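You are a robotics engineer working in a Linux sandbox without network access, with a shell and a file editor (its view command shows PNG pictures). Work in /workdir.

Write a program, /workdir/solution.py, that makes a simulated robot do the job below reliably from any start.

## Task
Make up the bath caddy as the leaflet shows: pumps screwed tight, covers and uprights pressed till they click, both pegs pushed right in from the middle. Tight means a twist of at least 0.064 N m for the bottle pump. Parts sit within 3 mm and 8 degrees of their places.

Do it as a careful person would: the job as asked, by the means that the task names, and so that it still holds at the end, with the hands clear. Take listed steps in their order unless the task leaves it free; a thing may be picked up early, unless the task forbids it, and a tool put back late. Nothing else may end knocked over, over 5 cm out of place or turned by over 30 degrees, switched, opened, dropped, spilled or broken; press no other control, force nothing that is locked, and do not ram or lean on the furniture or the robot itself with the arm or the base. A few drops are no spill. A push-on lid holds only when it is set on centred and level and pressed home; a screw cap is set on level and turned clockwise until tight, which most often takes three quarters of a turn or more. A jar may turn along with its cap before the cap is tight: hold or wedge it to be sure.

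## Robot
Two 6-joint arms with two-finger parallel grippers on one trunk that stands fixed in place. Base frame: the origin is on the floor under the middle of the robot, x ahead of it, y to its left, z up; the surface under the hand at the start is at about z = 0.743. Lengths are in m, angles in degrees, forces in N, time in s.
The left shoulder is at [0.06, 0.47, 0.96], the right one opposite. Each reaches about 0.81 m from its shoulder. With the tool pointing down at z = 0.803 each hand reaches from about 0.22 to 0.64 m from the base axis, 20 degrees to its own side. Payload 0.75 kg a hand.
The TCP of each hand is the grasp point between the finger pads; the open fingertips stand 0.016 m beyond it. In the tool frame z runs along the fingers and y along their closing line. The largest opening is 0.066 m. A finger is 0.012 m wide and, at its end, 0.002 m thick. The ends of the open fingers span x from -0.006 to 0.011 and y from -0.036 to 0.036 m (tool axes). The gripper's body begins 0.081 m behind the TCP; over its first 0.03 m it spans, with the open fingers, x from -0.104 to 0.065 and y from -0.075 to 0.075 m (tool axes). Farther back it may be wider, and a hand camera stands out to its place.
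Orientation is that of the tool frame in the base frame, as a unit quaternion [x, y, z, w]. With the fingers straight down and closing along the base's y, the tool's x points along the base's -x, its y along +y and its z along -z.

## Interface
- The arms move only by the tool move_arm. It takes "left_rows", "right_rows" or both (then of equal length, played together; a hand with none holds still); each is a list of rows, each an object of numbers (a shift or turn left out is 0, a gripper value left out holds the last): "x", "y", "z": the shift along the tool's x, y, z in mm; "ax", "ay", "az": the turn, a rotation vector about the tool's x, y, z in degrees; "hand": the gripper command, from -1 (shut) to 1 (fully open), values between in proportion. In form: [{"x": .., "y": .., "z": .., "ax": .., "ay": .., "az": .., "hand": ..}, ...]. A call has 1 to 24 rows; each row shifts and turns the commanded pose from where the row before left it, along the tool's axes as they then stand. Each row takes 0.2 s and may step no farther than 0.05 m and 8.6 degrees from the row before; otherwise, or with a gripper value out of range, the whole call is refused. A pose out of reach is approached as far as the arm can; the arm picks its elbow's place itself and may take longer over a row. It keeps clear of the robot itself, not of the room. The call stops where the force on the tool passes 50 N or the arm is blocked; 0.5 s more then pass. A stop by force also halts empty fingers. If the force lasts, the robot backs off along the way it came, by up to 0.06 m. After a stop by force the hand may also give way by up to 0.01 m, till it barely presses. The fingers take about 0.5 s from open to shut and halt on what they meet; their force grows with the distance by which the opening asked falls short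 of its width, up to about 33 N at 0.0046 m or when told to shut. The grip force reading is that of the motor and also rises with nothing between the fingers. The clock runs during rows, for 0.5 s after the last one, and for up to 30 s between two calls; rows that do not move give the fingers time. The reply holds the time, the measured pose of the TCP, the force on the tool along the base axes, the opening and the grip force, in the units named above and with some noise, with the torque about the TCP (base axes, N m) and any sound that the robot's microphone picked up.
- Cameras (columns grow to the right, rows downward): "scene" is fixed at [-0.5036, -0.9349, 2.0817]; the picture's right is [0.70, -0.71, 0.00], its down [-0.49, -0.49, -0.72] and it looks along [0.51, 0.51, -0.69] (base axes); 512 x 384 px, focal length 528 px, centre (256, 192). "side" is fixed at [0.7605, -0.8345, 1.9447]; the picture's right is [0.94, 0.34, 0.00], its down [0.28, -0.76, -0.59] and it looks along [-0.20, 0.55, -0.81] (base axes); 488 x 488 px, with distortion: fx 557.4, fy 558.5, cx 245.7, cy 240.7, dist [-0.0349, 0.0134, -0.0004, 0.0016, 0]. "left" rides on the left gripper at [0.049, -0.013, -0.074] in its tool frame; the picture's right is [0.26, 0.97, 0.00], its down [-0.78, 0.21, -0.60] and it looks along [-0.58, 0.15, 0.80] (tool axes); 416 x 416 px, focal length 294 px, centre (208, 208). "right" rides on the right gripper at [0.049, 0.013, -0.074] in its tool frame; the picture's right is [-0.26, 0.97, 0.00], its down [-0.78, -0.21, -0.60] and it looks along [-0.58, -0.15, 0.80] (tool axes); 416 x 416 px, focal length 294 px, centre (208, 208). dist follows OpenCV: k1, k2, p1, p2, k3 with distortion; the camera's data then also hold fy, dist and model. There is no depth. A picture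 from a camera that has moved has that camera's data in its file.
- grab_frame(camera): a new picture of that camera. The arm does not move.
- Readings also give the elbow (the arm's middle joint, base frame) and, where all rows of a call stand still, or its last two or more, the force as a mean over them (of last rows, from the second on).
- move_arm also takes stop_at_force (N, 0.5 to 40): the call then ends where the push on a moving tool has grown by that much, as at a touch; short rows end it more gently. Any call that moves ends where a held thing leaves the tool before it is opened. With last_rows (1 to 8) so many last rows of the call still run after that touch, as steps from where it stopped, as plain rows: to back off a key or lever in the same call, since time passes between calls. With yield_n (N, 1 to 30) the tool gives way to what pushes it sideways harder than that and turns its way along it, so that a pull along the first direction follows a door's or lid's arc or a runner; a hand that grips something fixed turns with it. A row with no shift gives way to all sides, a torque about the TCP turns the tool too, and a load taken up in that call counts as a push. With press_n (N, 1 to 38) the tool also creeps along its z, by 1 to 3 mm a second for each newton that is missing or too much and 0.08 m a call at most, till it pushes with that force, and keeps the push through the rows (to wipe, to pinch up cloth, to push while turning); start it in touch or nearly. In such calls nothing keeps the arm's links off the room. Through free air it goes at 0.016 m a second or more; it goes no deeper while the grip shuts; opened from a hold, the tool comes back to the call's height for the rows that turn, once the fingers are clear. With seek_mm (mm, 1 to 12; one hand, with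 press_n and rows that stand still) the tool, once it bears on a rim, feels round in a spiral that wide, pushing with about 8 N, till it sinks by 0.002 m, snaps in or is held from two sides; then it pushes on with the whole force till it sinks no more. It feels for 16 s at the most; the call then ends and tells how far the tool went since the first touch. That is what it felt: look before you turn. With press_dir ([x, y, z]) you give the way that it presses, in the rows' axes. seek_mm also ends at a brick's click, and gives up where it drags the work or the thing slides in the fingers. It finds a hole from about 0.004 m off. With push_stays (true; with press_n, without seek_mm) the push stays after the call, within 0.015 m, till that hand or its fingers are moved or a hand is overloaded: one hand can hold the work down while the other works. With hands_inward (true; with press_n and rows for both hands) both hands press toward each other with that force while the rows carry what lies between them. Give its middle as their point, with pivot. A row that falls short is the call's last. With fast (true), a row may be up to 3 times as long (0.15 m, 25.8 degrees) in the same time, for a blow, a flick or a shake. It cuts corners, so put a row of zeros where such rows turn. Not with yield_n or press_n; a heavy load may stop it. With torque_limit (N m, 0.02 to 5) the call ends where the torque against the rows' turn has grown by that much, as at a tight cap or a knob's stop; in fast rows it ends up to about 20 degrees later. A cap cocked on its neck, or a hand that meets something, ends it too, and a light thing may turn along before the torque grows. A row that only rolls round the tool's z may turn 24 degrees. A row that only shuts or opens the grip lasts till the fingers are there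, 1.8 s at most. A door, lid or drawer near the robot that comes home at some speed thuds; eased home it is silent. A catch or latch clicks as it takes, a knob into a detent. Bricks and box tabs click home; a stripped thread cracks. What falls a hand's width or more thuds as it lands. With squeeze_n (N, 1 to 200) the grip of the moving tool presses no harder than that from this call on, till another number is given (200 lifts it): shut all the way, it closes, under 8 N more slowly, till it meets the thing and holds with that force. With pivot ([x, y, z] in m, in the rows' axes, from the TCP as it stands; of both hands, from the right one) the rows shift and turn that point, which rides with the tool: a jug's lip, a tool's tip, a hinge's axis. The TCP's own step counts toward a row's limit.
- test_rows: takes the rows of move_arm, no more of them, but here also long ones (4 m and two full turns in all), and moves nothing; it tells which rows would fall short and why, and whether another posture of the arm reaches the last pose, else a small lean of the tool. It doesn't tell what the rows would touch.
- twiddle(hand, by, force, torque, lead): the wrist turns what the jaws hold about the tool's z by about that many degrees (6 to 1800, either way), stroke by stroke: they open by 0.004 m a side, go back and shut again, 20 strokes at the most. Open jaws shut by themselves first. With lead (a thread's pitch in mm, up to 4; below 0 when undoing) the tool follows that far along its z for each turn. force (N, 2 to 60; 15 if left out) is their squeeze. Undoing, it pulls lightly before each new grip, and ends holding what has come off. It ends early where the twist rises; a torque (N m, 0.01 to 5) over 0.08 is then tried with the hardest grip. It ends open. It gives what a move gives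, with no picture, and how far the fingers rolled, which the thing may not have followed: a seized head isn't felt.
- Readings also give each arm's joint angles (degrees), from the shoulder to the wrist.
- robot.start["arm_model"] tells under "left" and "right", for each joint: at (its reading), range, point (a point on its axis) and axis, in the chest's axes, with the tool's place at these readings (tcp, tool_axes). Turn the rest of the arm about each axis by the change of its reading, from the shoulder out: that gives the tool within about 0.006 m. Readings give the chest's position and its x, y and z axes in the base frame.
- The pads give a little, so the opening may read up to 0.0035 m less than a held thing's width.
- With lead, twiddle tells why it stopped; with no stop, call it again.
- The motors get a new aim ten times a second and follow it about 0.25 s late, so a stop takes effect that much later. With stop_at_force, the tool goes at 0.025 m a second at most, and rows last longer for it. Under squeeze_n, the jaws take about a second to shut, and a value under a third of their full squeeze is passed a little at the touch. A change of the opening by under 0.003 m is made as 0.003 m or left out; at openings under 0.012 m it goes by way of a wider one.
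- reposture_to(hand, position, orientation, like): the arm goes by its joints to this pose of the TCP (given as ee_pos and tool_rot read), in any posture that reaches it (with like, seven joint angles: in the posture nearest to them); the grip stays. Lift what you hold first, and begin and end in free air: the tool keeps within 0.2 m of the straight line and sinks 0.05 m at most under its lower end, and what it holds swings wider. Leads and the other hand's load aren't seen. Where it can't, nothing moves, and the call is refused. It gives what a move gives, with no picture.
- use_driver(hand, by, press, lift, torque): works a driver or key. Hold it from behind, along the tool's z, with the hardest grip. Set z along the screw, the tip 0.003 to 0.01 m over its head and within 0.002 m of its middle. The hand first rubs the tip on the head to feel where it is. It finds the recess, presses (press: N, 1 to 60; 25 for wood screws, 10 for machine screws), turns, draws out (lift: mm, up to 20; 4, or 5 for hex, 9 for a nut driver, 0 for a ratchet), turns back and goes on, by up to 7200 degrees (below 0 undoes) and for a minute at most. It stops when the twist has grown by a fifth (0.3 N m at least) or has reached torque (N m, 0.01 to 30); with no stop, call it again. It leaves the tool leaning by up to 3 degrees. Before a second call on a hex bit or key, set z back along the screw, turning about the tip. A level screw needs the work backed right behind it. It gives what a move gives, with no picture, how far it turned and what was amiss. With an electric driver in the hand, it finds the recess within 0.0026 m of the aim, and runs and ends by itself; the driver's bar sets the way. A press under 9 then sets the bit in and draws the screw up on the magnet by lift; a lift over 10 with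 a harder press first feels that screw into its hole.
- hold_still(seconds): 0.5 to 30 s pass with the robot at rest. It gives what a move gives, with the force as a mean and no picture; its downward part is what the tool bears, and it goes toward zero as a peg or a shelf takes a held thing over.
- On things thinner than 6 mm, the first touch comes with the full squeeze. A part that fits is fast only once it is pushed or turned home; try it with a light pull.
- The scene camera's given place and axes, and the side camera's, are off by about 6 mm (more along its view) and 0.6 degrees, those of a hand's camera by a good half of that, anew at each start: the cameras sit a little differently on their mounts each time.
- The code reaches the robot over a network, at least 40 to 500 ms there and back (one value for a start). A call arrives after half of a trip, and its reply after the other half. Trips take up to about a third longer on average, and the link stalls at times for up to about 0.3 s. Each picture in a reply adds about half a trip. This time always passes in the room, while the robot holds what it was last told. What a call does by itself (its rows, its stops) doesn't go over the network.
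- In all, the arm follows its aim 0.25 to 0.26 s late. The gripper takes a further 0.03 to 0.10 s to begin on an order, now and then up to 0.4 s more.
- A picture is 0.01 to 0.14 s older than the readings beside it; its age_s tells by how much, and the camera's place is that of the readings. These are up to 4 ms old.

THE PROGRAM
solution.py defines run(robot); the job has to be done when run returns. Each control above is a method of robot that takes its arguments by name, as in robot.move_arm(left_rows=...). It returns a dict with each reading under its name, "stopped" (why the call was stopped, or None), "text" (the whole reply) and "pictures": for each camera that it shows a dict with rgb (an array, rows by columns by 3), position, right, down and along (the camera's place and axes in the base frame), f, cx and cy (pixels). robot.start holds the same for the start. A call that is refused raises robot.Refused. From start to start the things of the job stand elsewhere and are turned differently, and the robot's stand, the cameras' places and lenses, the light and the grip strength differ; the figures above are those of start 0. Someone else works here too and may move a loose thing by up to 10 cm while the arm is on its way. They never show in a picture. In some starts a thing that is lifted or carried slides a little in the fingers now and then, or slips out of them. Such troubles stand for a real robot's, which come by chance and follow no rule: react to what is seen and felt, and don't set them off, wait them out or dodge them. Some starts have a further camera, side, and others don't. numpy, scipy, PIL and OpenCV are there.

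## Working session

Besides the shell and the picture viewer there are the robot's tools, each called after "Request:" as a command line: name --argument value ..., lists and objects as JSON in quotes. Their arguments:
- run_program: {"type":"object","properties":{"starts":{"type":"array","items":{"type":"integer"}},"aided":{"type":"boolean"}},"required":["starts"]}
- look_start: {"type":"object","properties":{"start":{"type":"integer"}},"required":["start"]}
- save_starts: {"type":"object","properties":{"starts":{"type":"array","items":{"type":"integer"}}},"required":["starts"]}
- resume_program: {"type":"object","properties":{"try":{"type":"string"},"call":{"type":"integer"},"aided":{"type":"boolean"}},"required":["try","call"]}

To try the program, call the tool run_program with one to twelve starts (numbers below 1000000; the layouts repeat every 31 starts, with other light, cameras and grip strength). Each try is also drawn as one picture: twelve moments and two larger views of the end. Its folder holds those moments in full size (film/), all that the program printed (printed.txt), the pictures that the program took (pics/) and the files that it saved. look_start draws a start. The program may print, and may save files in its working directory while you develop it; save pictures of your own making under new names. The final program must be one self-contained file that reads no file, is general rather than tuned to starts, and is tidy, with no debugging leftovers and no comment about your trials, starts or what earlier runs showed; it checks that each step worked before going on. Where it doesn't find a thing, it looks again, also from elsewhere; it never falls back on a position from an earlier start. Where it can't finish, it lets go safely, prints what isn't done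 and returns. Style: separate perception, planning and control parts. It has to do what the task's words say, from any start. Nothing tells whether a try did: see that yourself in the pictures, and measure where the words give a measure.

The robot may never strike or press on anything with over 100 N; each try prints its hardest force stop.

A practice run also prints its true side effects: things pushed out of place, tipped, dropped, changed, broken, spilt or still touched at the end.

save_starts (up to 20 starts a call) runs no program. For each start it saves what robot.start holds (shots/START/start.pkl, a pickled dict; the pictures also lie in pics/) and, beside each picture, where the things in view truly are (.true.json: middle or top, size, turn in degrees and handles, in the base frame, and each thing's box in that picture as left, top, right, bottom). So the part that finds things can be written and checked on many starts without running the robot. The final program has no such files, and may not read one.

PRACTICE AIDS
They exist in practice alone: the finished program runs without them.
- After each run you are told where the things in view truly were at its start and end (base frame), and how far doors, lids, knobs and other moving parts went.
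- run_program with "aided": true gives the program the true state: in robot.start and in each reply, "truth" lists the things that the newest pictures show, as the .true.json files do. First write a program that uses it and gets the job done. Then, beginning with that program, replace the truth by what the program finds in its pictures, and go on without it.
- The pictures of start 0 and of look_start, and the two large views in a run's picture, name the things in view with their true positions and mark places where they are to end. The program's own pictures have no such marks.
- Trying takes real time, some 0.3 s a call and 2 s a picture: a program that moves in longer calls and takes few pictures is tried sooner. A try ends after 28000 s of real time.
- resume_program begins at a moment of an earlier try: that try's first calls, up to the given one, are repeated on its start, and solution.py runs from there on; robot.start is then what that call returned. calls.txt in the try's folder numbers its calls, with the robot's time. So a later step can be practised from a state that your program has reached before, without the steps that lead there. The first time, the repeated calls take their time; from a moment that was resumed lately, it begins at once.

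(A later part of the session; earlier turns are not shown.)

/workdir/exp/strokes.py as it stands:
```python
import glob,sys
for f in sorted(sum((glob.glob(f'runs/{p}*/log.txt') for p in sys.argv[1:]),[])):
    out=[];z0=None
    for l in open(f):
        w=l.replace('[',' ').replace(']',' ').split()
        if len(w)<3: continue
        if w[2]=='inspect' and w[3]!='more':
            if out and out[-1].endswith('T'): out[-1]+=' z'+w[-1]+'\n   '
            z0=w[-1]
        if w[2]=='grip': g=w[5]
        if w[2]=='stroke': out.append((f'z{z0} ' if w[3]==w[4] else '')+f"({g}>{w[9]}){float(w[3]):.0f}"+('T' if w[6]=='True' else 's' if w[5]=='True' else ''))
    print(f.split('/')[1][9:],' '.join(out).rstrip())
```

```bash
cd /workdir && cat src/90_task.py && grep -n "stroke\|twist\|grip " runs/050_start72/log.txt | head -150 | cut -c1-140
```

```text
# ======================================================================================================
# The task
# ======================================================================================================

TRIES, MOST_PUSHES = 8, 12
AWKWARD = 7                 # the cost of a hold that is used only if no better one can be brought about


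class Job(Handler):
    """Follows the leaflet step by step, and recovers when a step goes wrong."""

    def __init__(self, robot, world):
        super().__init__(robot, world)
        self.setbacks = (Trouble, robot.Refused, ValueError, IndexError)    # the last two: a fit or plan without data
        self.finished = set()
        self.under_way = None       # the part that was last moved toward a place

    def persist(self, tries, action, *arguments):
        """Try an action until it says that it is done; returns whether it came to that."""
        for _ in range(tries):
            try:
                self.tidy_up()
                if action(*arguments):
                    return True
            except self.setbacks as setback:
                print(f"Trying again: {setback}.")
                dev("TROUBLE", setback) #DEV
        return False

    def tidy_up(self):
        """Get the hands empty and clear, and the scene known."""
        world = self.world
        for arm in self.arms.values():
            if arm.lost:
                world.lose(arm.lost)
                arm.lost = None
            self.back_out(arm)
            thing = arm.load
            if thing:
                self.put_down(arm, plan_unloading(world, arm))
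                world.doubts.append(thing.middle)
        self.clear_doubts()

    def get_bearings(self):
        if self.world.mat: return True #DEV
        self.survey()
        base = self.world.base
        base.pose = max(base.pose @ turn("z", [0, 180]), key=lambda pose: pose[0, 0] - pose[1, 0])
        return True

    def carry_out(self, move, place=None):
        """Pick a thing up and put it in its place, or else down on the table; returns the arm if it was placed."""
        thing, take = move.thing, move.take
        dev("MOVE", thing.kind.name, take.hand, take.grasp, "final" if move.final else "via", "cost", take.cost, move.cost, "at", thing.middle / MM, "tilt", angle_between(take.tool[:3, 2], -UP), "q", take.posture.round()) #DEV
        self.world.failures[thing.kind, take.hand, take.grasp] += 1
        arm, placing = self.pick(thing, take), place and move.final
        if placing:
            self.insert(arm, place)
        else:
            self.put_down(arm, move.destination)
        self.world.failures[thing.kind, take.hand, take.grasp] -= 1
        return arm if placing else None

    def clear_away(self, things, coming):
        """Move one of the things to a spot that the coming ones leave free."""
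        moves = (plan_clearing(self.world, thing, coming, skewed) for skewed in (False, True) for thing in things)
        move = next(filter(None, moves), None)
        if move:
            self.carry_out(move)
        return bool(move)

    def station_base(self):
        """One move toward having the base where the hands can do everything at it; True once it is there."""
        world, base, immovable = self.world, self.world.base, set()
        stations, takes = stations_for_base(world), takes_of(world, base) or takes_of(world, base, skewed=True)
        for pose, blockers in stations:
            if np.array_equal(pose, base.pose):
                return True
            cost, take, _ = best_pair(takes, holds(world, base.kind, pose, TABLE_RISE))
            if cost < least_cost(takes) + 4 and immovable.isdisjoint(blockers):
                if not blockers:
                    self.carry_out(Move(base, take, pose, cost, False))
                    return False
                if self.clear_away(blockers, [Thing(base.kind, pose)]):
                    return False
                immovable.update(blockers)
        raise Trouble("there is no room for the base within reach")

    def fetch_early(self):
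        """One move toward having no part where the filled caddy would hem it in; True once there is none."""
        world = self.world
        return not any(self.draw_in([thing]) or self.clear_away([thing], world.parts_before(thing))
                       for thing in world.loose if will_be_hemmed_in(world, thing))

    def plan_filling(self, place):
        """The best move that brings some loose part toward a place, or None."""
        world = self.world
        for skewed in (False, True):
            choices = {thing: takes_of(world, thing, skewed) for thing in world.spares(place)}
            order = {thing: least_cost(takes) - 9 * (thing is self.under_way) for thing, takes in choices.items()}
            if place.part == "upright":         # a standing upright may bar the way to the other one
                order = {thing: order[thing] - 100 * reach_to(thing.middle) for thing in order}
            for thing, takes in sorted(choices.items(), key=lambda choice: order[choice[0]]):
                move = takes and plan_move(world, thing, takes, world.landing(place), place.rise(world.scale))
                if move:
                    return move
        return None

    def draw_in(self, things, bearable=AWKWARD):
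        """Push one of the things toward the open if taking it where it lies costs more than is bearable."""
        world = self.world
        for thing in things:
            if least_cost(takes_of(world, thing)) > bearable and len(world.pushes[thing.kind]) < MOST_PUSHES:
                push = plan_push(world, thing)
                if push:
                    world.pushes[thing.kind].append(push.stroke)
                    before = thing.corners
                    self.push(thing, push)
                    self.clear_doubts()
                    world.vain_drags += push.dragging and distance_to(world.loose, before, 1.0).max() < 8 * MM
                    return True
        return False

    def make_way(self, place):
        """Clear away something that keeps the fingers from a place or from a part for it."""
        world = self.world
        for thing in world.spares(place):
            for found in (holds(world, thing.kind, thing.pose, pick_rise(thing)),
                          holds(world, thing.kind, world.landing(place), place.rise(world.scale)),
                          skewed_holds(world, thing, pick_rise(thing))):
                if self.clear_away(*in_the_way(world, thing, found)):
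                    return True
        return False

    def fill(self, place):
        """One move toward having the right part in a place; True once it is there."""
        world = self.world
        if world.occupant(place):
            return True
        for thing in world.spares(place):
            if sits_at(thing, world.nearest_seat(place, thing.pose, place.slack)):
                return self.accept(self.take_turn(nearer_hand(thing.middle)), thing, place)
        while self.draw_in(world.spares(place)):
            self.tidy_up()
        move = self.plan_filling(place)
        if (not move or move.take.cost > AWKWARD) and self.make_way(place):
            return False
        if not move:
            if world.lacking(KINDS[place.part]):
                self.search()
            elif not self.draw_in(world.spares(place), 0):
                world.doubts += [thing.middle for thing in world.spares(place)]
                dev("TROUBLE", "no plan") #DEV
            return False
        self.under_way, clicks = move.thing, self.arms[move.take.hand].clicks
        arm = self.carry_out(move, place)
        return bool(arm) and self.accept(arm, move.thing, place, arm.clicks > clicks)

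    def accept(self, arm, thing, place, clicked=False):
        """Count a thing as part of the caddy, provided that it is seen to sit in its place."""
        thing.rest = Rest(firm=False)
        if not self.inspect(arm, thing, place, place.slack):
            raise Trouble(f"the {place} does not sit right")
        thing.place = place
        if not place.fastening or (place.fastening == "press" and clicked):
            self.finished.add(place)
        return True

    def screw_on(self, pump):
        """Screw a pump tight, or else make room for that; True once it is tight."""
        hold, sweep = plan_stroke(self.world, pump)
        if not hold:
            self.clear_away(*in_the_way_of_turning(self.world, pump))
        return bool(hold) and self.screw_tight(pump, hold, sweep)

    def complete(self, place):
        """Fill a place and fasten its part; True once both are done."""
        if self.fill(place) and place not in self.finished:
            fasten = {"screw": self.screw_on, "press": self.press_home, "squeeze": self.squeeze_home}[place.fastening]
            if not fasten(self.world.occupant(place)):
                raise Trouble(f"the {place} is not fast yet")
            self.finished.add(place)
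        return place in self.finished

    def make_up_caddy(self):
        if not self.persist(3, self.get_bearings):
            return
        checkpoint(self, "survey") #DEV
        if len(self.world.caddy) == 1:
            self.persist(12, self.station_base)
            self.persist(TRIES, self.fetch_early)
        for step in LEAFLET:
            for place in step * 2:
                if place not in self.finished:
                    checkpoint(self, place) #DEV
                    self.persist(TRIES, self.complete, place)
            if not self.finished.issuperset(step):
                return

    def withdraw(self):
        for arm in self.arms.values():
            self.park(arm)
        return True


def run(robot):
    job = Job(robot, World(robot.start))
    job.make_up_caddy()
    job.persist(4, job.withdraw)
    undone = [str(place) for step in LEAFLET for place in step if place not in job.finished]
    print("Not done: " + ", ".join(undone) + "." if undone else "The caddy is made up.")
148:379 819s grip [0.5 -0.4 1.2 0.1 -0.1 0.1] 24.4
149:381 829s twist 0.18 [-2.7 -4.6 9.2] 0.00
150:383 838s twist 0.13 [0.6 0.4 13] 0.00
151:385 847s twist 0.14 [-2.6 -3.4 9.4] -0.30
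152:387 855s twist 0.13 [4.2 5.9 12.4] -0.30
153:388 856s stroke 317.8 317.8 False False [-0.2 0 -2.7] 24.1
154:391 863s grip [-0.3 -0.5 0.7 0.3 -0.2 0.2] 24.4
155:393 874s twist 0.16 [-2.7 -4.6 8.6] 0.00
156:395 883s twist 0.16 [-2.6 -3.9 10.2] 0.00
157:397 891s twist 0.15 [-3.1 -5.3 9] 0.00
158:399 900s twist 0.14 [-2.6 -4 10.3] 0.00
159:400 902s stroke 317.0 634.8 False False [-1.5 -2 -2.9] 24.4
160:405 912s grip [0.6 0.3 0.1 -0.2 -0 0.1] 24.1
162:408 923s twist 0.10 [-1.2 -2.7 -0.1] -0.40
163:409 924s stroke 57.5 692.3 True False [1.1 -1.4 -2.1] 23.7
164:415 934s grip [0.2 -0.2 -1.3 -0.1 -0.1 -0] 24.4
166:418 939s twist 0.06 [-2.3 -1.2 0.7] 0.00
167:419 940s stroke 1.86 694.2 True True [0.2 -0.4 -1.6] 24.4
191:452 1008s grip [-0.4 0 0.4 0 0.1 0.1] 24.4
192:454 1017s twist 0.08 [2.1 -3.1 12.6] 0.00
193:456 1023s twist 0.16 [-0.3 0 11.7] 0.00
194:458 1031s twist 0.16 [3.8 -5.1 12.9] 0.20
195:460 1040s twist 0.12 [-1.6 3.7 12.1] 0.00
196:461 1042s stroke 319.1 319.1 False False [-1.2 -0.4 -2.8] 24.4
197:465 1050s grip [0.7 0 -0.3 0.1 -0.2 -0] 24.1
198:467 1059s twist 0.11 [-1 1.5 11.5] 0.00
199:469 1066s twist 0.11 [-1.2 0.2 10.5] 0.00
200:471 1072s twist 0.11 [-1.7 1.6 11] 0.00
201:473 1081s twist 0.13 [-2.9 3.4 11] 0.00
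202:474 1082s stroke 318.4 637.5 False False [-1.1 -0.4 -3.6] 24.1
203:479 1092s grip [0.2 -0.2 1.1 0.1 0.1 0.1] 24.4
205:482 1104s twist 0.02 [-2.4 2 0.9] 0.00
206:483 1105s stroke 58.2 695.7 True False [-0.4 0.1 -1.1] 24.4
207:486 1110s grip [0.1 -0.1 -1 0 0.2 -0.3] 24.6
209:489 1119s twist 0.08 [-1.4 3.3 -0.4] -1.10
210:490 1120s stroke 18.0 713.8 True False [-0.9 -0.1 -4] 23.5
211:494 1126s grip [0.3 0.7 -0.2 0.1 0.1 -0.3] 24.6
213:497 1137s twist 0.09 [-1.6 1.3 -0.4] -0.90
214:498 1138s stroke 18.5 732.3 True False [-0.9 0.8 -3.5] 23.7
215:502 1144s grip [-0.2 -0.6 0.8 -0.1 -0 -0.1] 24.6
217:505 1154s twist 0.02 [-1.5 2.1 -0.7] -0.50
218:506 1155s stroke 19.6 751.9 True False [-1.1 -0.2 -2.2] 24.1
219:510 1161s grip [0.3 0.5 0.5 0.1 -0.1 0.1] 24.6
221:513 1172s twist 0.06 [-2.5 1.2 0.5] -0.70
222:514 1173s stroke 23.2 775.1 True False [-0.9 0.7 -3.3] 23.9
223:518 1179s grip [0.4 -0.2 1.1 0.1 0.1 0.2] 24.6
225:521 1189s twist 0.05 [-2.5 2.6 -0.1] -0.50
226:522 1190s stroke 18.5 793.5 True False [-0.9 0.2 -2.3] 24.1
227:526 1196s grip [0.2 -0.9 0.6 0 -0.2 0.2] 24.6
229:529 1206s twist 0.01 [-2.4 2.2 -0.8] -1.10
230:530 1208s stroke 18.8 812.4 True False [-1.1 0.1 -3.3] 23.5
231:534 1214s grip [-0.5 0 -0.9 0.2 0.2 -0.2] 24.6
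233:537 1224s twist 0.06 [-1.5 1.4 0.7] -1.10
234:538 1225s stroke 18.8 831.1 True False [-0.6 0 -4.1] 23.5
235:542 1231s grip [0.7 -0.7 1.3 -0.2 -0.3 -0] 24.6
237:545 1241s twist 0.05 [-2.2 2.4 0.4] -0.50
238:546 1242s stroke 21.6 852.7 True False [-0.8 -0.6 -2.5] 24.1
239:550 1248s grip [0.8 -0.8 0.8 -0.2 -0.1 -0.2] 24.6
241:553 1259s twist 0.05 [-1.7 1.8 -0.6] -0.90
242:554 1260s stroke 21.7 874.4 True False [-0.6 -0.2 -3.4] 23.7
243:558 1266s grip [-0.8 -0.3 0.5 0.2 -0.1 -0.3] 24.6
245:561 1277s twist 0.01 [-1.1 2.8 0] -0.50
246:562 1278s stroke 21.1 895.4 True False [-1 0.5 -2.6] 24.1
247:566 1284s grip [-0 -0.2 0.1 -0 -0.1 0.2] 24.6
249:569 1294s twist 0.06 [-2.2 2.3 0.6] -1.10
250:570 1295s stroke 20.0 915.4 True False [-1 0.2 -3.3] 23.5
251:574 1301s grip [0.3 -0.6 1.3 -0.1 0.1 -0.1] 24.6
253:577 1313s twist 0.06 [-1.9 3 0.7] -0.50
254:578 1314s stroke 24.7 940.1 True False [-0.8 -0.1 -2.8] 24.1
255:582 1320s grip [0.4 -0.8 1 -0.1 -0.1 -0.1] 24.6
257:585 1332s twist 0.01 [-0.7 2.6 0.4] -0.50
258:586 1333s stroke 23.3 963.5 True False [-0.2 -0.6 -2.5] 24.1
259:590 1340s grip [0.6 -0.6 1.6 -0.1 -0.3 0.1] 24.4
261:593 1352s twist 0.07 [-4.4 3.6 -0.5] -24.4
262:594 1353s stroke 26.1 989.6 True False [-4.1 -4.8 -3.8] 0.00
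263:598 1360s grip [0.6 -0.4 0.9 -0.3 -0.2 0.1] 21.6
264:598 1360s stroke 0.00 989.6 False False [0.6 -0.4 0.9] 21.6
271:610 1378s grip [-0.7 -0.7 0.4 -0.1 0 0.3] 24.4
273:613 1385s twist 0.04 [-2.1 2 -0.6] -0.30
274:614 1386s stroke 22.8 22.8 True False [-1 -0.2 -2.6] 24.1
275:618 1392s grip [0.6 -0.4 1 -0.2 -0.2 0.3] 24.4
277:621 1403s twist 0.09 [-1.6 2.6 -0.2] -0.30
278:622 1404s stroke 22.3 45.1 True False [-0.8 0 -2.3] 24.1
279:626 1410s grip [-0.1 0.5 -0.5 0.1 -0 0.1] 24.4
281:629 1421s twist 0.07 [-2.2 2.8 -0.1] -0.90
282:630 1422s stroke 21.3 66.4 True False [-1 0.5 -3.4] 23.5
283:634 1428s grip [-0.4 -0.2 0.6 0.2 -0.1 -0.1] 24.4
285:637 1440s twist 0.01 [-3.4 3.2 0.5] -0.90
286:638 1440s stroke 21.1 87.5 True False [-1.1 0.8 -3.1] 23.5
287:642 1446s grip [0.6 -1.2 0.8 -0.1 -0 0.1] 24.4
289:645 1460s twist 0.01 [-2.4 3 -1] -24.4
290:646 1461s stroke 26.7 114.2 True False [-4.8 -2 -6.1] 0.00
291:650 1468s grip [1.5 0.2 2.5 -0.3 -0.1 0.2] 17.4
292:650 1468s stroke 0.00 114.2 False False [1.5 0.2 2.5] 17.4
299:659 1480s grip [-0.3 0.4 -0.7 0.1 0 -0.1] 24.4
301:662 1487s twist 0.08 [-1 0.7 1] -0.70
302:663 1488s stroke 20.7 20.7 True False [0.2 1.7 -3.8] 23.7
303:667 1494s grip [0.1 -0.3 -0.1 -0.1 0 0.1] 24.4
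305:670 1504s twist 0.05 [-1.5 1.7 -0.1] -0.70
306:671 1505s stroke 22.4 43.1 True False [-0 0.9 -3.7] 23.7
307:675 1511s grip [0.2 -0.5 0.2 -0 0 -0.1] 24.4
309:678 1522s twist 0.03 [-1.5 1.1 0.4] -0.70
310:679 1523s stroke 23.1 66.2 True False [-0 0.4 -3.6] 23.7
311:683 1529s grip [-0.1 0.3 -0.2 0.1 -0 0.1] 24.4
313:686 1540s twist 0.07 [-1.4 0.9 0.4] -0.70
314:687 1541s stroke 22.8 89.0 True False [-0.2 1.7 -4] 23.7
315:691 1547s grip [-0.3 0 0.2 -0.1 0.2 -0.1] 24.4
317:694 1558s twist 0.06 [-2.3 1.7 0] -0.30
318:695 1559s stroke 24.6 113.6 True False [-0.8 0.2 -3] 24.1
319:699 1565s grip [-0 -0.3 0.4 -0.1 -0 -0] 24.4
321:702 1575s twist 0.08 [-1 2.3 0] -0.90
322:703 1576s stroke 22.1 135.6 True False [-0.9 0.7 -3.7] 23.5
323:707 1582s grip [-0.3 -0.1 1.2 0 -0.1 0.2] 24.4
325:710 1594s twist 0.05 [-0.9 1.8 0.1] -0.30
326:711 1595s stroke 25.9 161.5 True False [-1 0.7 -2.3] 24.1
327:715 1602s grip [-0.5 0.2 0.8 -0.1 0.1 0.1] 24.4
329:718 1612s twist 0.08 [-1.9 3.3 0.1] -0.30
330:719 1613s stroke 25.1 186.6 True False [-1.1 0.9 -2.6] 24.1
331:723 1620s grip [-0.2 0.3 0.2 0.1 -0 -0.2] 24.4
333:726 1632s twist 0.00 [-2.4 2.7 0.1] -0.70
334:727 1633s stroke 25.6 212.2 True False [-1.2 0.8 -3.7] 23.7
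335:731 1640s grip [-0.4 -0.6 0.4 -0.1 0.1 -0.2] 24.4
337:734 1652s twist 0.01 [1.6 -1.3 -0.7] -24.4
338:735 1653s stroke 27.6 239.8 True False [-4.2 -1.1 -7.9] 0.00
339:739 1660s grip [2.7 0.6 2.6 -0.3 -0.2 0.2] 0.00
340:739 1660s stroke 0.00 239.8 False False [2.7 0.6 2.6] 0.00
347:748 1672s grip [0.4 -0 -0.5 -0 -0.3 0] 24.4
349:751 1678s twist 0.03 [-1 2.3 -0.6] 0.20
350:752 1679s stroke 10.1 10.1 True False [0.3 0.1 -1.9] 24.6
351:755 1683s grip [0.1 -0.1 -2 -0.2 -0.2 -0.3] 24.4
353:758 1694s twist 0.10 [-1.3 1.6 0.3] -0.70
354:759 1694s stroke 26.2 36.3 True False [0.2 1.9 -5.3] 23.7
355:763 1701s grip [0.3 -0.1 1 0.1 0 0.2] 24.1
357:766 1713s twist 0.06 [-2.1 2.1 -0.4] -0.40
358:767 1714s stroke 26.7 63.0 True False [-0.1 1.7 -3.5] 23.7
359:771 1721s grip [0.2 -1.3 0.7 -0.2 -0.1 0.1] 24.1
361:774 1726s twist 0.10 [-1.7 3.3 0.4] 0.00
362:775 1727s stroke 1.31 64.3 True True [0.1 -0.8 0.1] 24.1
388:815 1810s grip [0.4 -0.2 0.3 -0.2 0 0] 24.4
389:817 1818s twist 0.14 [-2.2 -2.6 10.2] 0.00
390:819 1826s twist 0.13 [5 5.7 11.4] 0.00
391:821 1836s twist 0.12 [-4.8 -8.6 9.6] 0.00
392:823 1844s twist 0.12 [1.6 0.5 12.2] 0.00
393:824 1846s stroke 317.7 317.7 False False [-0.5 -0.6 -3.4] 24.4
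394:828 1854s grip [-0.8 -0.5 0 0.2 0.1 0.1] 24.1
395:830 1866s twist 0.15 [4.5 6.5 12.2] -0.40
396:832 1874s twist 0.11 [5.9 7.3 12.5] -0.40
397:834 1882s twist 0.12 [-3.2 -4.6 11.5] -0.40
398:836 1891s twist 0.12 [-2 -2.3 11.2] -0.40
399:837 1893s stroke 317.8 635.4 False False [-1.5 -1.8 -3.8] 23.7
```

```bash
cd /workdir && sed -n '204,222p' runs/050_start72/log.txt | cut -c1-220; python exp/strokes.py 04 2>/dev/null | tail -50 | cut -c1-200; cat src/60_arm.py
```

```text
481 1103s    >> stopped in row 16 (left hand): the torque grew by the amount asked
482 1104s twist 0.02 [-2.4 2 0.9] 0.00
483 1105s stroke 58.2 695.7 True False [-0.4 0.1 -1.1] 24.4
486 1110s grip [0.1 -0.1 -1 0 0.2 -0.3] 24.6
488 1118s    >> stopped in row 14 (left hand): the torque grew by the amount asked
489 1119s twist 0.08 [-1.4 3.3 -0.4] -1.10
490 1120s stroke 18.0 713.8 True False [-0.9 -0.1 -4] 23.5
494 1126s grip [0.3 0.7 -0.2 0.1 0.1 -0.3] 24.6
496 1136s    >> stopped in row 14 (left hand): the torque grew by the amount asked
497 1137s twist 0.09 [-1.6 1.3 -0.4] -0.90
498 1138s stroke 18.5 732.3 True False [-0.9 0.8 -3.5] 23.7
502 1144s grip [-0.2 -0.6 0.8 -0.1 -0 -0.1] 24.6
504 1153s    >> stopped in row 15 (left hand): the torque grew by the amount asked
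505 1154s twist 0.02 [-1.5 2.1 -0.7] -0.50
506 1155s stroke 19.6 751.9 True False [-1.1 -0.2 -2.2] 24.1
510 1161s grip [0.3 0.5 0.5 0.1 -0.1 0.1] 24.6
512 1171s    >> stopped in row 18 (left hand): the torque grew by the amount asked
513 1172s twist 0.06 [-2.5 1.2 0.5] -0.70
514 1173s stroke 23.2 775.1 True False [-0.9 0.7 -3.3] 23.9
161 z6.5 (-0.6>-3.4)318 (-0>-2.8)318 (-0>-1.4)189s (0.3>0.3)6T z0.1
    z6.3 (-0.1>-3.1)318 (0.8>-1.8)317 (-0.8>-1.7)195s (-0.2>-0.2)1T z-0.2
    z5.7 (-0.4>-2.2)318 (0.9>-1.4)318 (-0.8>-2.6)195s (0.8>0.6)1T z-0.1
    z6 (-0.5>-3.4)318 (-0.5>-3.1)318 (0.2>-1.6)191s (-1.2>-1.2)9T z0.4
35 z6.4 (-0.7>-3.6)318 (-0.9>-3.9)318 (-0.1>-2.1)216s (-0.1>-0.2)1T z-0
    z6.3 (0.7>-2.3)318 (1.5>-2.2)319 (-0.1>-1.4)218s (-1.4>-1.5)3T z-0.1
    z7 (0.4>-2.2)318 (0.5>-1.9)318 (1.1>-1.1)217s (0.3>-0)2T z0.2
    z6.6 (-0>-2.9)318 (0.2>-3.1)319 (-0.4>-2.6)216s (-1.5>-1.8)1T z0.2
38 z6.4 (1.1>-1.6)318 (1.6>-1.2)318 (1.9>0.2)193s (-0.9>-1)1T z-0.1
    z6.6 (0.3>-2.6)318 (-1.4>-3.7)318 (-0.8>-2.3)194s (-2.2>-2.2)1T z-0.5
    z6.1 (-0.2>-3.1)318 (0.1>-3)318 (0.3>-1.2)194s (-1>-1.1)2T z-0.4
    z6.5 (0.2>-2.1)318 (1>-1.7)318 (-0.8>-2)188s (-0.3>-0.5)6T z-0.2
45 z4.7 (-0.5>-4.2)318 (-1.5>-4.3)276s (2.5>2.3)2T z0.3
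    z4.3 (-0.2>-3.2)319 (-0.6>-4.3)271s (0.2>-0.1)1T z0.1
    z4.3 (1>-2.1)318 (0.5>-2.3)277s (-1.3>-1.5)2T z-0.2
    z5.7 (-1.1>-4.1)318 (-0.9>-3.9)275s (-0.7>-0.9)1T z0.6
52 z5.7 (-0.6>-3.2)318 (-0.4>-2.9)318 (-0.3>-0.7)184s (-0.6>-0.9)11T z0.2
    z6.8 (1>-1.8)318 (1.2>-2)319 (1.2>-0.5)188s (-0.4>-0.2)4T z-0.2
    z6.5 (0.1>-2.5)319 (0.7>-2.3)318 (0.1>-1.3)188s (0.2>-0.2)8T z0.1
    z6.1 (0.1>-2.4)319 (-0.2>-2.9)318 (0.3>-1.7)195s (-1.6>-1.8)1T z0
95 z6.1 (0.5>-0.1)318 (-1.1>-4.4)300s (-0.5>-0.7)2T z0.3
    z5.5 (0.4>-3.1)319 (-1.2>-4.2)297s (0.8>0.8)2T z-0.3
    z5.7 (-0.5>-3.7)318 (-1.1>-4)298s (-0.9>-0.4)3T z0.3
    z6.3 (-1.3>-4.3)318 (-0>-2.6)301s (0.9>0.5)1T z0.4
112 z5.9 (1.3>-1.2)318 (1.3>-2.3)318 (0.3>-0.6)72s (-0.7>-0.8)3T z0
    z5.5 (-0.9>-3.8)318 (-0.9>-4.2)318 (-1.6>-2.3)61s (-2.5>-3)14T z-0.1
    z6.5 (-1.8>-4.7)318 (0.3>-2.7)318 (-1.1>-2)72s (0.7>0.5)3T z0.3
    z5.5 (-1.4>-4.3)318 (0.5>-2.7)318 (0>-1.2)73s (-1.3>-1.3)4T z0.2
53 z5 (-1.4>-4.3)319 (-1.6>-4.2)306s (0.1>-0.2)12T z0.2
    z3.4 (0>-2.7)318 (-0.9>-4.6)318 (0.3>-0.2)3s (-1.1>-1.3)2T z-0.1
    z4.2 (-0.7>-3.6)318 (-0.5>-3.7)318 (-1.4>-1.9)2s (-0.4>-0.5)3T z0.1
    z5 (0.4>-2.7)317 (0.4>-2.6)313s (-0.2>-0.2)7T z-0.2
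56 z6.8 (0.8>-2.1)319 (0.8>-1.8)319 (0.4>-0.8)158s (1.2>2.1)3T z0.3
    z6.4 (-0.3>-1.4)240 (0.3>-1.2)239 (-1.9>-4.6)239 (-1.1>-0.4)68s (-1.3>-1.5)9T z-0.2
    z6.4 (-0.2>-2.7)319 (0>-2.3)319 (0.1>-1.1)160s (-0.9>-0.8)3T z-0
    z6.3 (0.5>-2.4)319 (-0.7>-3.8)319 (-1.1>-2.4)158s (-1>-1.5)2T z0.1
59 z4.6 (-0.5>-3.2)318 (1.4>-1.8)302s (-0.6>0.6)1T z-0
    z5.4 (-1.6>-4.6)318 (-1.5>-4.7)300s (0.6>0.2)1T z-0.5
    z6 (-0.8>-3.8)318 (-0.8>-3.7)300s (0.7>0.3)1T z0.4
    z5 (-0.8>-3.7)319 (-0.6>-4.1)300s (-0.2>-0.5)3T z5 (1>0.4)2s (0.2>0.1)3T z-0.1
70 z4.2 (-0.7>-2.8)319 (-0.4>-1.8)301s (0.6>0.8)1T z-0.1
    z3.6 (-0.6>-2.8)319 (-2.9>-5.5)302s (-1>-1.1)2T z0.1
    z3.5 (0.3>-2.8)318 (-0.1>-3.1)302s (-0.1>-0.1)2T z-0.1
    z6.4 (0.4>-2.4)319 (0.3>-2.3)295s (0.3>0.3)9T z0.7
91 z5.7 (-1.3>-4.4)318 (-0.1>-1.6)319 (1.2>0.3)38s (0.4>-0.1)5T z-0
    z4.7 (0.7>-2.3)320 (-1>-4.4)319 (-0.5>-1.2)33s (-1.4>-1.8)8T z0
    z5.3 (-0.4>-3.5)318 (-0.4>-3.3)318 (-1.5>-2.1)40s (-0.6>-0.7)3T z-0.1
    z3.8 (-0.8>-3.6)319 (0.6>-2.5)320 (0.9>0.4)29s (-1.8>-2.2)10T z0.5
59 
59 
# ======================================================================================================
# Control: one arm
# ======================================================================================================

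FRICTION = np.array([0.3, 0.6, 0.45, 0.22, 0.15, 0.3])      # degrees by which a moving joint trails its aim
STIFFNESS = np.radians([43, 265, 227, 78, 37, 10.4])        # N m for each degree that it is held back
ROW_AXES = ("x", "y", "z", "ax", "ay", "az")
REST = {"x": 0.0}


def grip_row(opening):
    return {"hand": float(np.clip(2 * opening / FULL_OPENING - 1, -1, 1))}


def eased(hand, aims, pace):
    """Poses, one for each row, that lead through the postures at up to pace mm a row, easing in and out."""
    aims, marks = measure_path(hand, aims, pace, min(7.8, pace / 2))
    for count in itertools.count(1):
        speeds = np.minimum(np.arange(count, 0, -1) ** 1.5 / 7, np.minimum(np.arange(count) + 0.5, 1))
        if speeds.sum() >= marks[-1]:
            return forward(hand, respace(aims, marks, np.cumsum(speeds) * marks[-1] / speeds.sum()))


class Arm:
    """Moves one tool to where it truly should be, allowing for the joints' give and friction."""

    def __init__(self, robot, hand, calibration):
        self.robot, self.hand, self.calibration = robot, hand, calibration
        self.bias, self.friction = np.zeros(6), FRICTION
        self.load = self.load_pose = None       # the thing in the fingers, and its pose in the tool's frame
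        self.grasp = None                       # the tool's pose on that thing as it was planned
        self.lost = None                        # a load that has slipped out
        self.clicks = 0
        self.note(robot.start)
        self.anchor()

    @property
    def tool(self):
        return self.calibration.tool(self.motors)

    @property
    def posture(self):
        return self.motors + joint_step(self.hand, self.motors, forward(self.hand, self.motors), self.tool)

    @property
    def shut(self):
        return self.opening < MM

    @property
    def torque(self):
        return abs(np.dot(self.reply[f"{self.hand}_wrist_torque"], self.tool[:3, 2]))

    def note(self, reply):
        self.reply = reply
        self.motors, self.opening = read_joints(self.hand, reply), reply[f"{self.hand}_opening"]
        heard = reply["text"].partition("heard:")[2]
        self.clicks += "click" in heard or "snap" in heard
        if self.load:
            self.load.pose = self.tool @ self.load_pose

    def outline(self):
        """Points all over the gripper and its load, in the tool's frame."""
        points = gripper_points(self.opening)
        return np.vstack([points, carry(self.load_pose, self.load.shape.skin)]) if self.load else points

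    def aim_for(self, motors, way=0.0):
        """The command that brings the motors to these angles when they come the given way."""
        return motors - droop(self.hand, motors) + self.bias + self.friction * np.clip(way / 0.05, -1, 1)

    def anchor(self, aim=None):
        """Command a posture outright, by default the present one: rows let the command drift, and stops lose it."""
        self.aim, self.adrift = self.aim_for(self.motors) if aim is None else aim, 0
        pose = self.commanded = forward(self.hand, self.aim)
        try:
            self.note(self.robot.reposture_to(hand=self.hand, position=pose[:3, 3].tolist(),
                                              orientation=Rotation.from_matrix(pose[:3, :3]).as_quat().tolist(),
                                              like=list(self.reply[f"{self.hand}_joint angles"])))
        except self.robot.Refused as refusal:
            print(f"The {self.hand} arm keeps its command: {refusal}")

    def rows_through(self, poses, axes=ROW_AXES):
        """Rows that take the command through the poses, rounded as the robot rounds them."""
        rows = []
        for pose in poses:
            step = unscrew(inverse(self.commanded) @ pose)
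            step = np.r_[(step[:3] / MM).round(1), np.degrees(step[3:]).round(2)] * np.isin(ROW_AXES, axes)
            self.commanded = self.commanded @ screw(np.r_[step[:3] * MM, np.radians(step[3:])])
            rows.append(dict(zip(ROW_AXES, step.tolist())))
        return rows

    def play(self, rows, **options):
        """Play rows; returns why they were stopped, or None if they all ran."""
        for first in range(0, len(rows), 24):
            self.note(self.robot.move_arm(**{f"{self.hand}_rows": rows[first:first + 24]}, **options))
            self.adrift += 1
            if self.reply["stopped"] or "out of reach" in self.reply["text"]:
                reason = self.reply["stopped"] or "out of reach"
                self.anchor()
                return reason
        return None

    def send(self, rows, **options):
        reason = self.play(rows, **options)
        if self.load and (self.shut or "left the tool" in str(reason)):
            self.lost, self.load = self.load, None
            self.jaws(self.opening + 10 * MM)       # the fingers may have shut on something else
            raise Trouble(f"the {self.lost.kind.name} has slipped out of the fingers")
        if reason:
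            raise Trouble(f"the {self.hand} arm was stopped ({reason})")

    def command(self, aims, pace, rest=1, opening=None):
        rows = self.rows_through(eased(self.hand, np.vstack([self.aim, *aims]), pace))
        if opening:
            rows[len(rows) // 2].update(grip_row(opening))
        self.aim = aims[-1]
        self.send(rows + [REST] * rest)

    def follow(self, postures, pace=40.0, free=True, opening=None):
        """Pass through the postures; in free air, learn from where the joints come to rest."""
        path = [self.motors] + [self.calibration.motors_for(q) for q in postures]
        aims = [self.aim_for(motors, motors - before) for before, motors in zip(path, path[1:])]
        self.command(aims, pace, opening=opening)
        if free:
            if self.adrift > 5:
                self.anchor(self.aim)
            way = path[-1] - path[-2]
            self.learn(path[-1], np.sign(way) * (np.abs(way) > 0.05))

    def learn(self, motors, way):
        """Correct the joints' bias and friction by how far the driven ones have missed."""
        miss = np.abs(way) * np.clip(motors - self.motors, -0.4, 0.4)
        self.bias = np.clip(self.bias + 0.15 * miss, -1.2, 1.2)
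        self.friction = np.clip(self.friction + 0.1 * miss * way, 0.3 * FRICTION, 2 * FRICTION)

    def line(self, start, goal):
        """Postures on the straight way between two poses."""
        gap = pose_gap(start, goal)
        count = 1 + int(max(np.linalg.norm(gap[:3]) / 0.008, np.linalg.norm(gap[3:]) / 0.05))
        postures = posture(self.hand, blend(start, goal, np.r_[0.15, 1:count + 1] / count))
        if joint_margin(postures[-1]) < -5 or np.abs(postures[-1] - self.motors).max() > 150:
            raise Trouble(f"the {self.hand} arm does not reach")
        return postures[joint_margin(postures) > -99]

    def glide(self, *goals, pace=15.0, free=True):
        """Go straight from pose to pose."""
        self.follow(np.vstack([self.line(*leg) for leg in zip((self.tool, *goals), goals)]), pace, free)

    def rise(self, way):
        """Go straight by a way, or by as much of it as the arm reaches."""
        goals = shift(*np.outer(way, np.linspace(0.1, 1, 10))) @ self.tool
        count = int(np.cumprod(joint_margin(posture(self.hand, goals)) > -4.5).sum())
        if count:
            self.glide(goals[count - 1])

    def settle(self, goal, points, tolerance, tries=3):
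        """Nudge the joints until points that ride with the tool are, seen from above, where the goal has them."""
        motors = self.calibration.motors_for(self.line(goal, goal)[-1])
        for _ in range(tries):
            miss = (carry(self.tool, points) - carry(goal, points)) * [1, 1, 0.4]
            if np.linalg.norm(miss, axis=-1).max() < tolerance:
                break
            way = motors - self.motors
            way = np.sign(way) * (np.abs(way) > [0.03, 0.06, 0.05, 0.06, 0.06, 0.1])
            self.command([self.aim_for(motors, way)], 5.0)
            self.learn(motors, way)

    def bear_down(self, pose, force):
        """Push straight down with a force on what the fingertips touch at that pose, by aiming beyond it."""
        motors = self.calibration.motors_for(self.line(pose, pose)[-1])
        push = -force * UP
        torque = np.degrees(jacobian(self.hand, motors)).T @ np.r_[push, np.cross(pose[:3, 2] * FINGERTIP, push)]
        self.command([self.aim_for(motors, torque) + torque / STIFFNESS], 5.0, rest=2)

    def relax(self):
        self.command([self.aim_for(self.motors)], 10.0, rest=0)

    def roll(self, angle, pace, lead=0.0, **options):
        """Roll the tool clockwise about its z, advancing lead mm a turn; returns why that was stopped, or None."""
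        angles = np.linspace(0, angle, int(abs(angle) / pace) + 2)[1:]
        poses = self.commanded @ turn("z", angles) @ shift(z=lead * MM * angles / 360)
        rolled = self.aim + [0, 0, 0, 0, 0, angle]
        self.aim = rolled + joint_step(self.hand, rolled, forward(self.hand, rolled), poses[-1])
        return self.play(self.rows_through(poses, ("z", "az")), **options)

    def jaws(self, opening, squeeze=200):
        """Open the fingers that wide, or with 0 shut them on a thing with the given squeeze."""
        self.send([grip_row(opening)] + [REST] * (1 if opening else 3), squeeze_n=squeeze)

    def look(self):
        picture = self.robot.grab_frame(camera=self.hand)["pictures"][self.hand]
        return View(picture, self.hand, self.motors, self.opening).locate(self.calibration)
```

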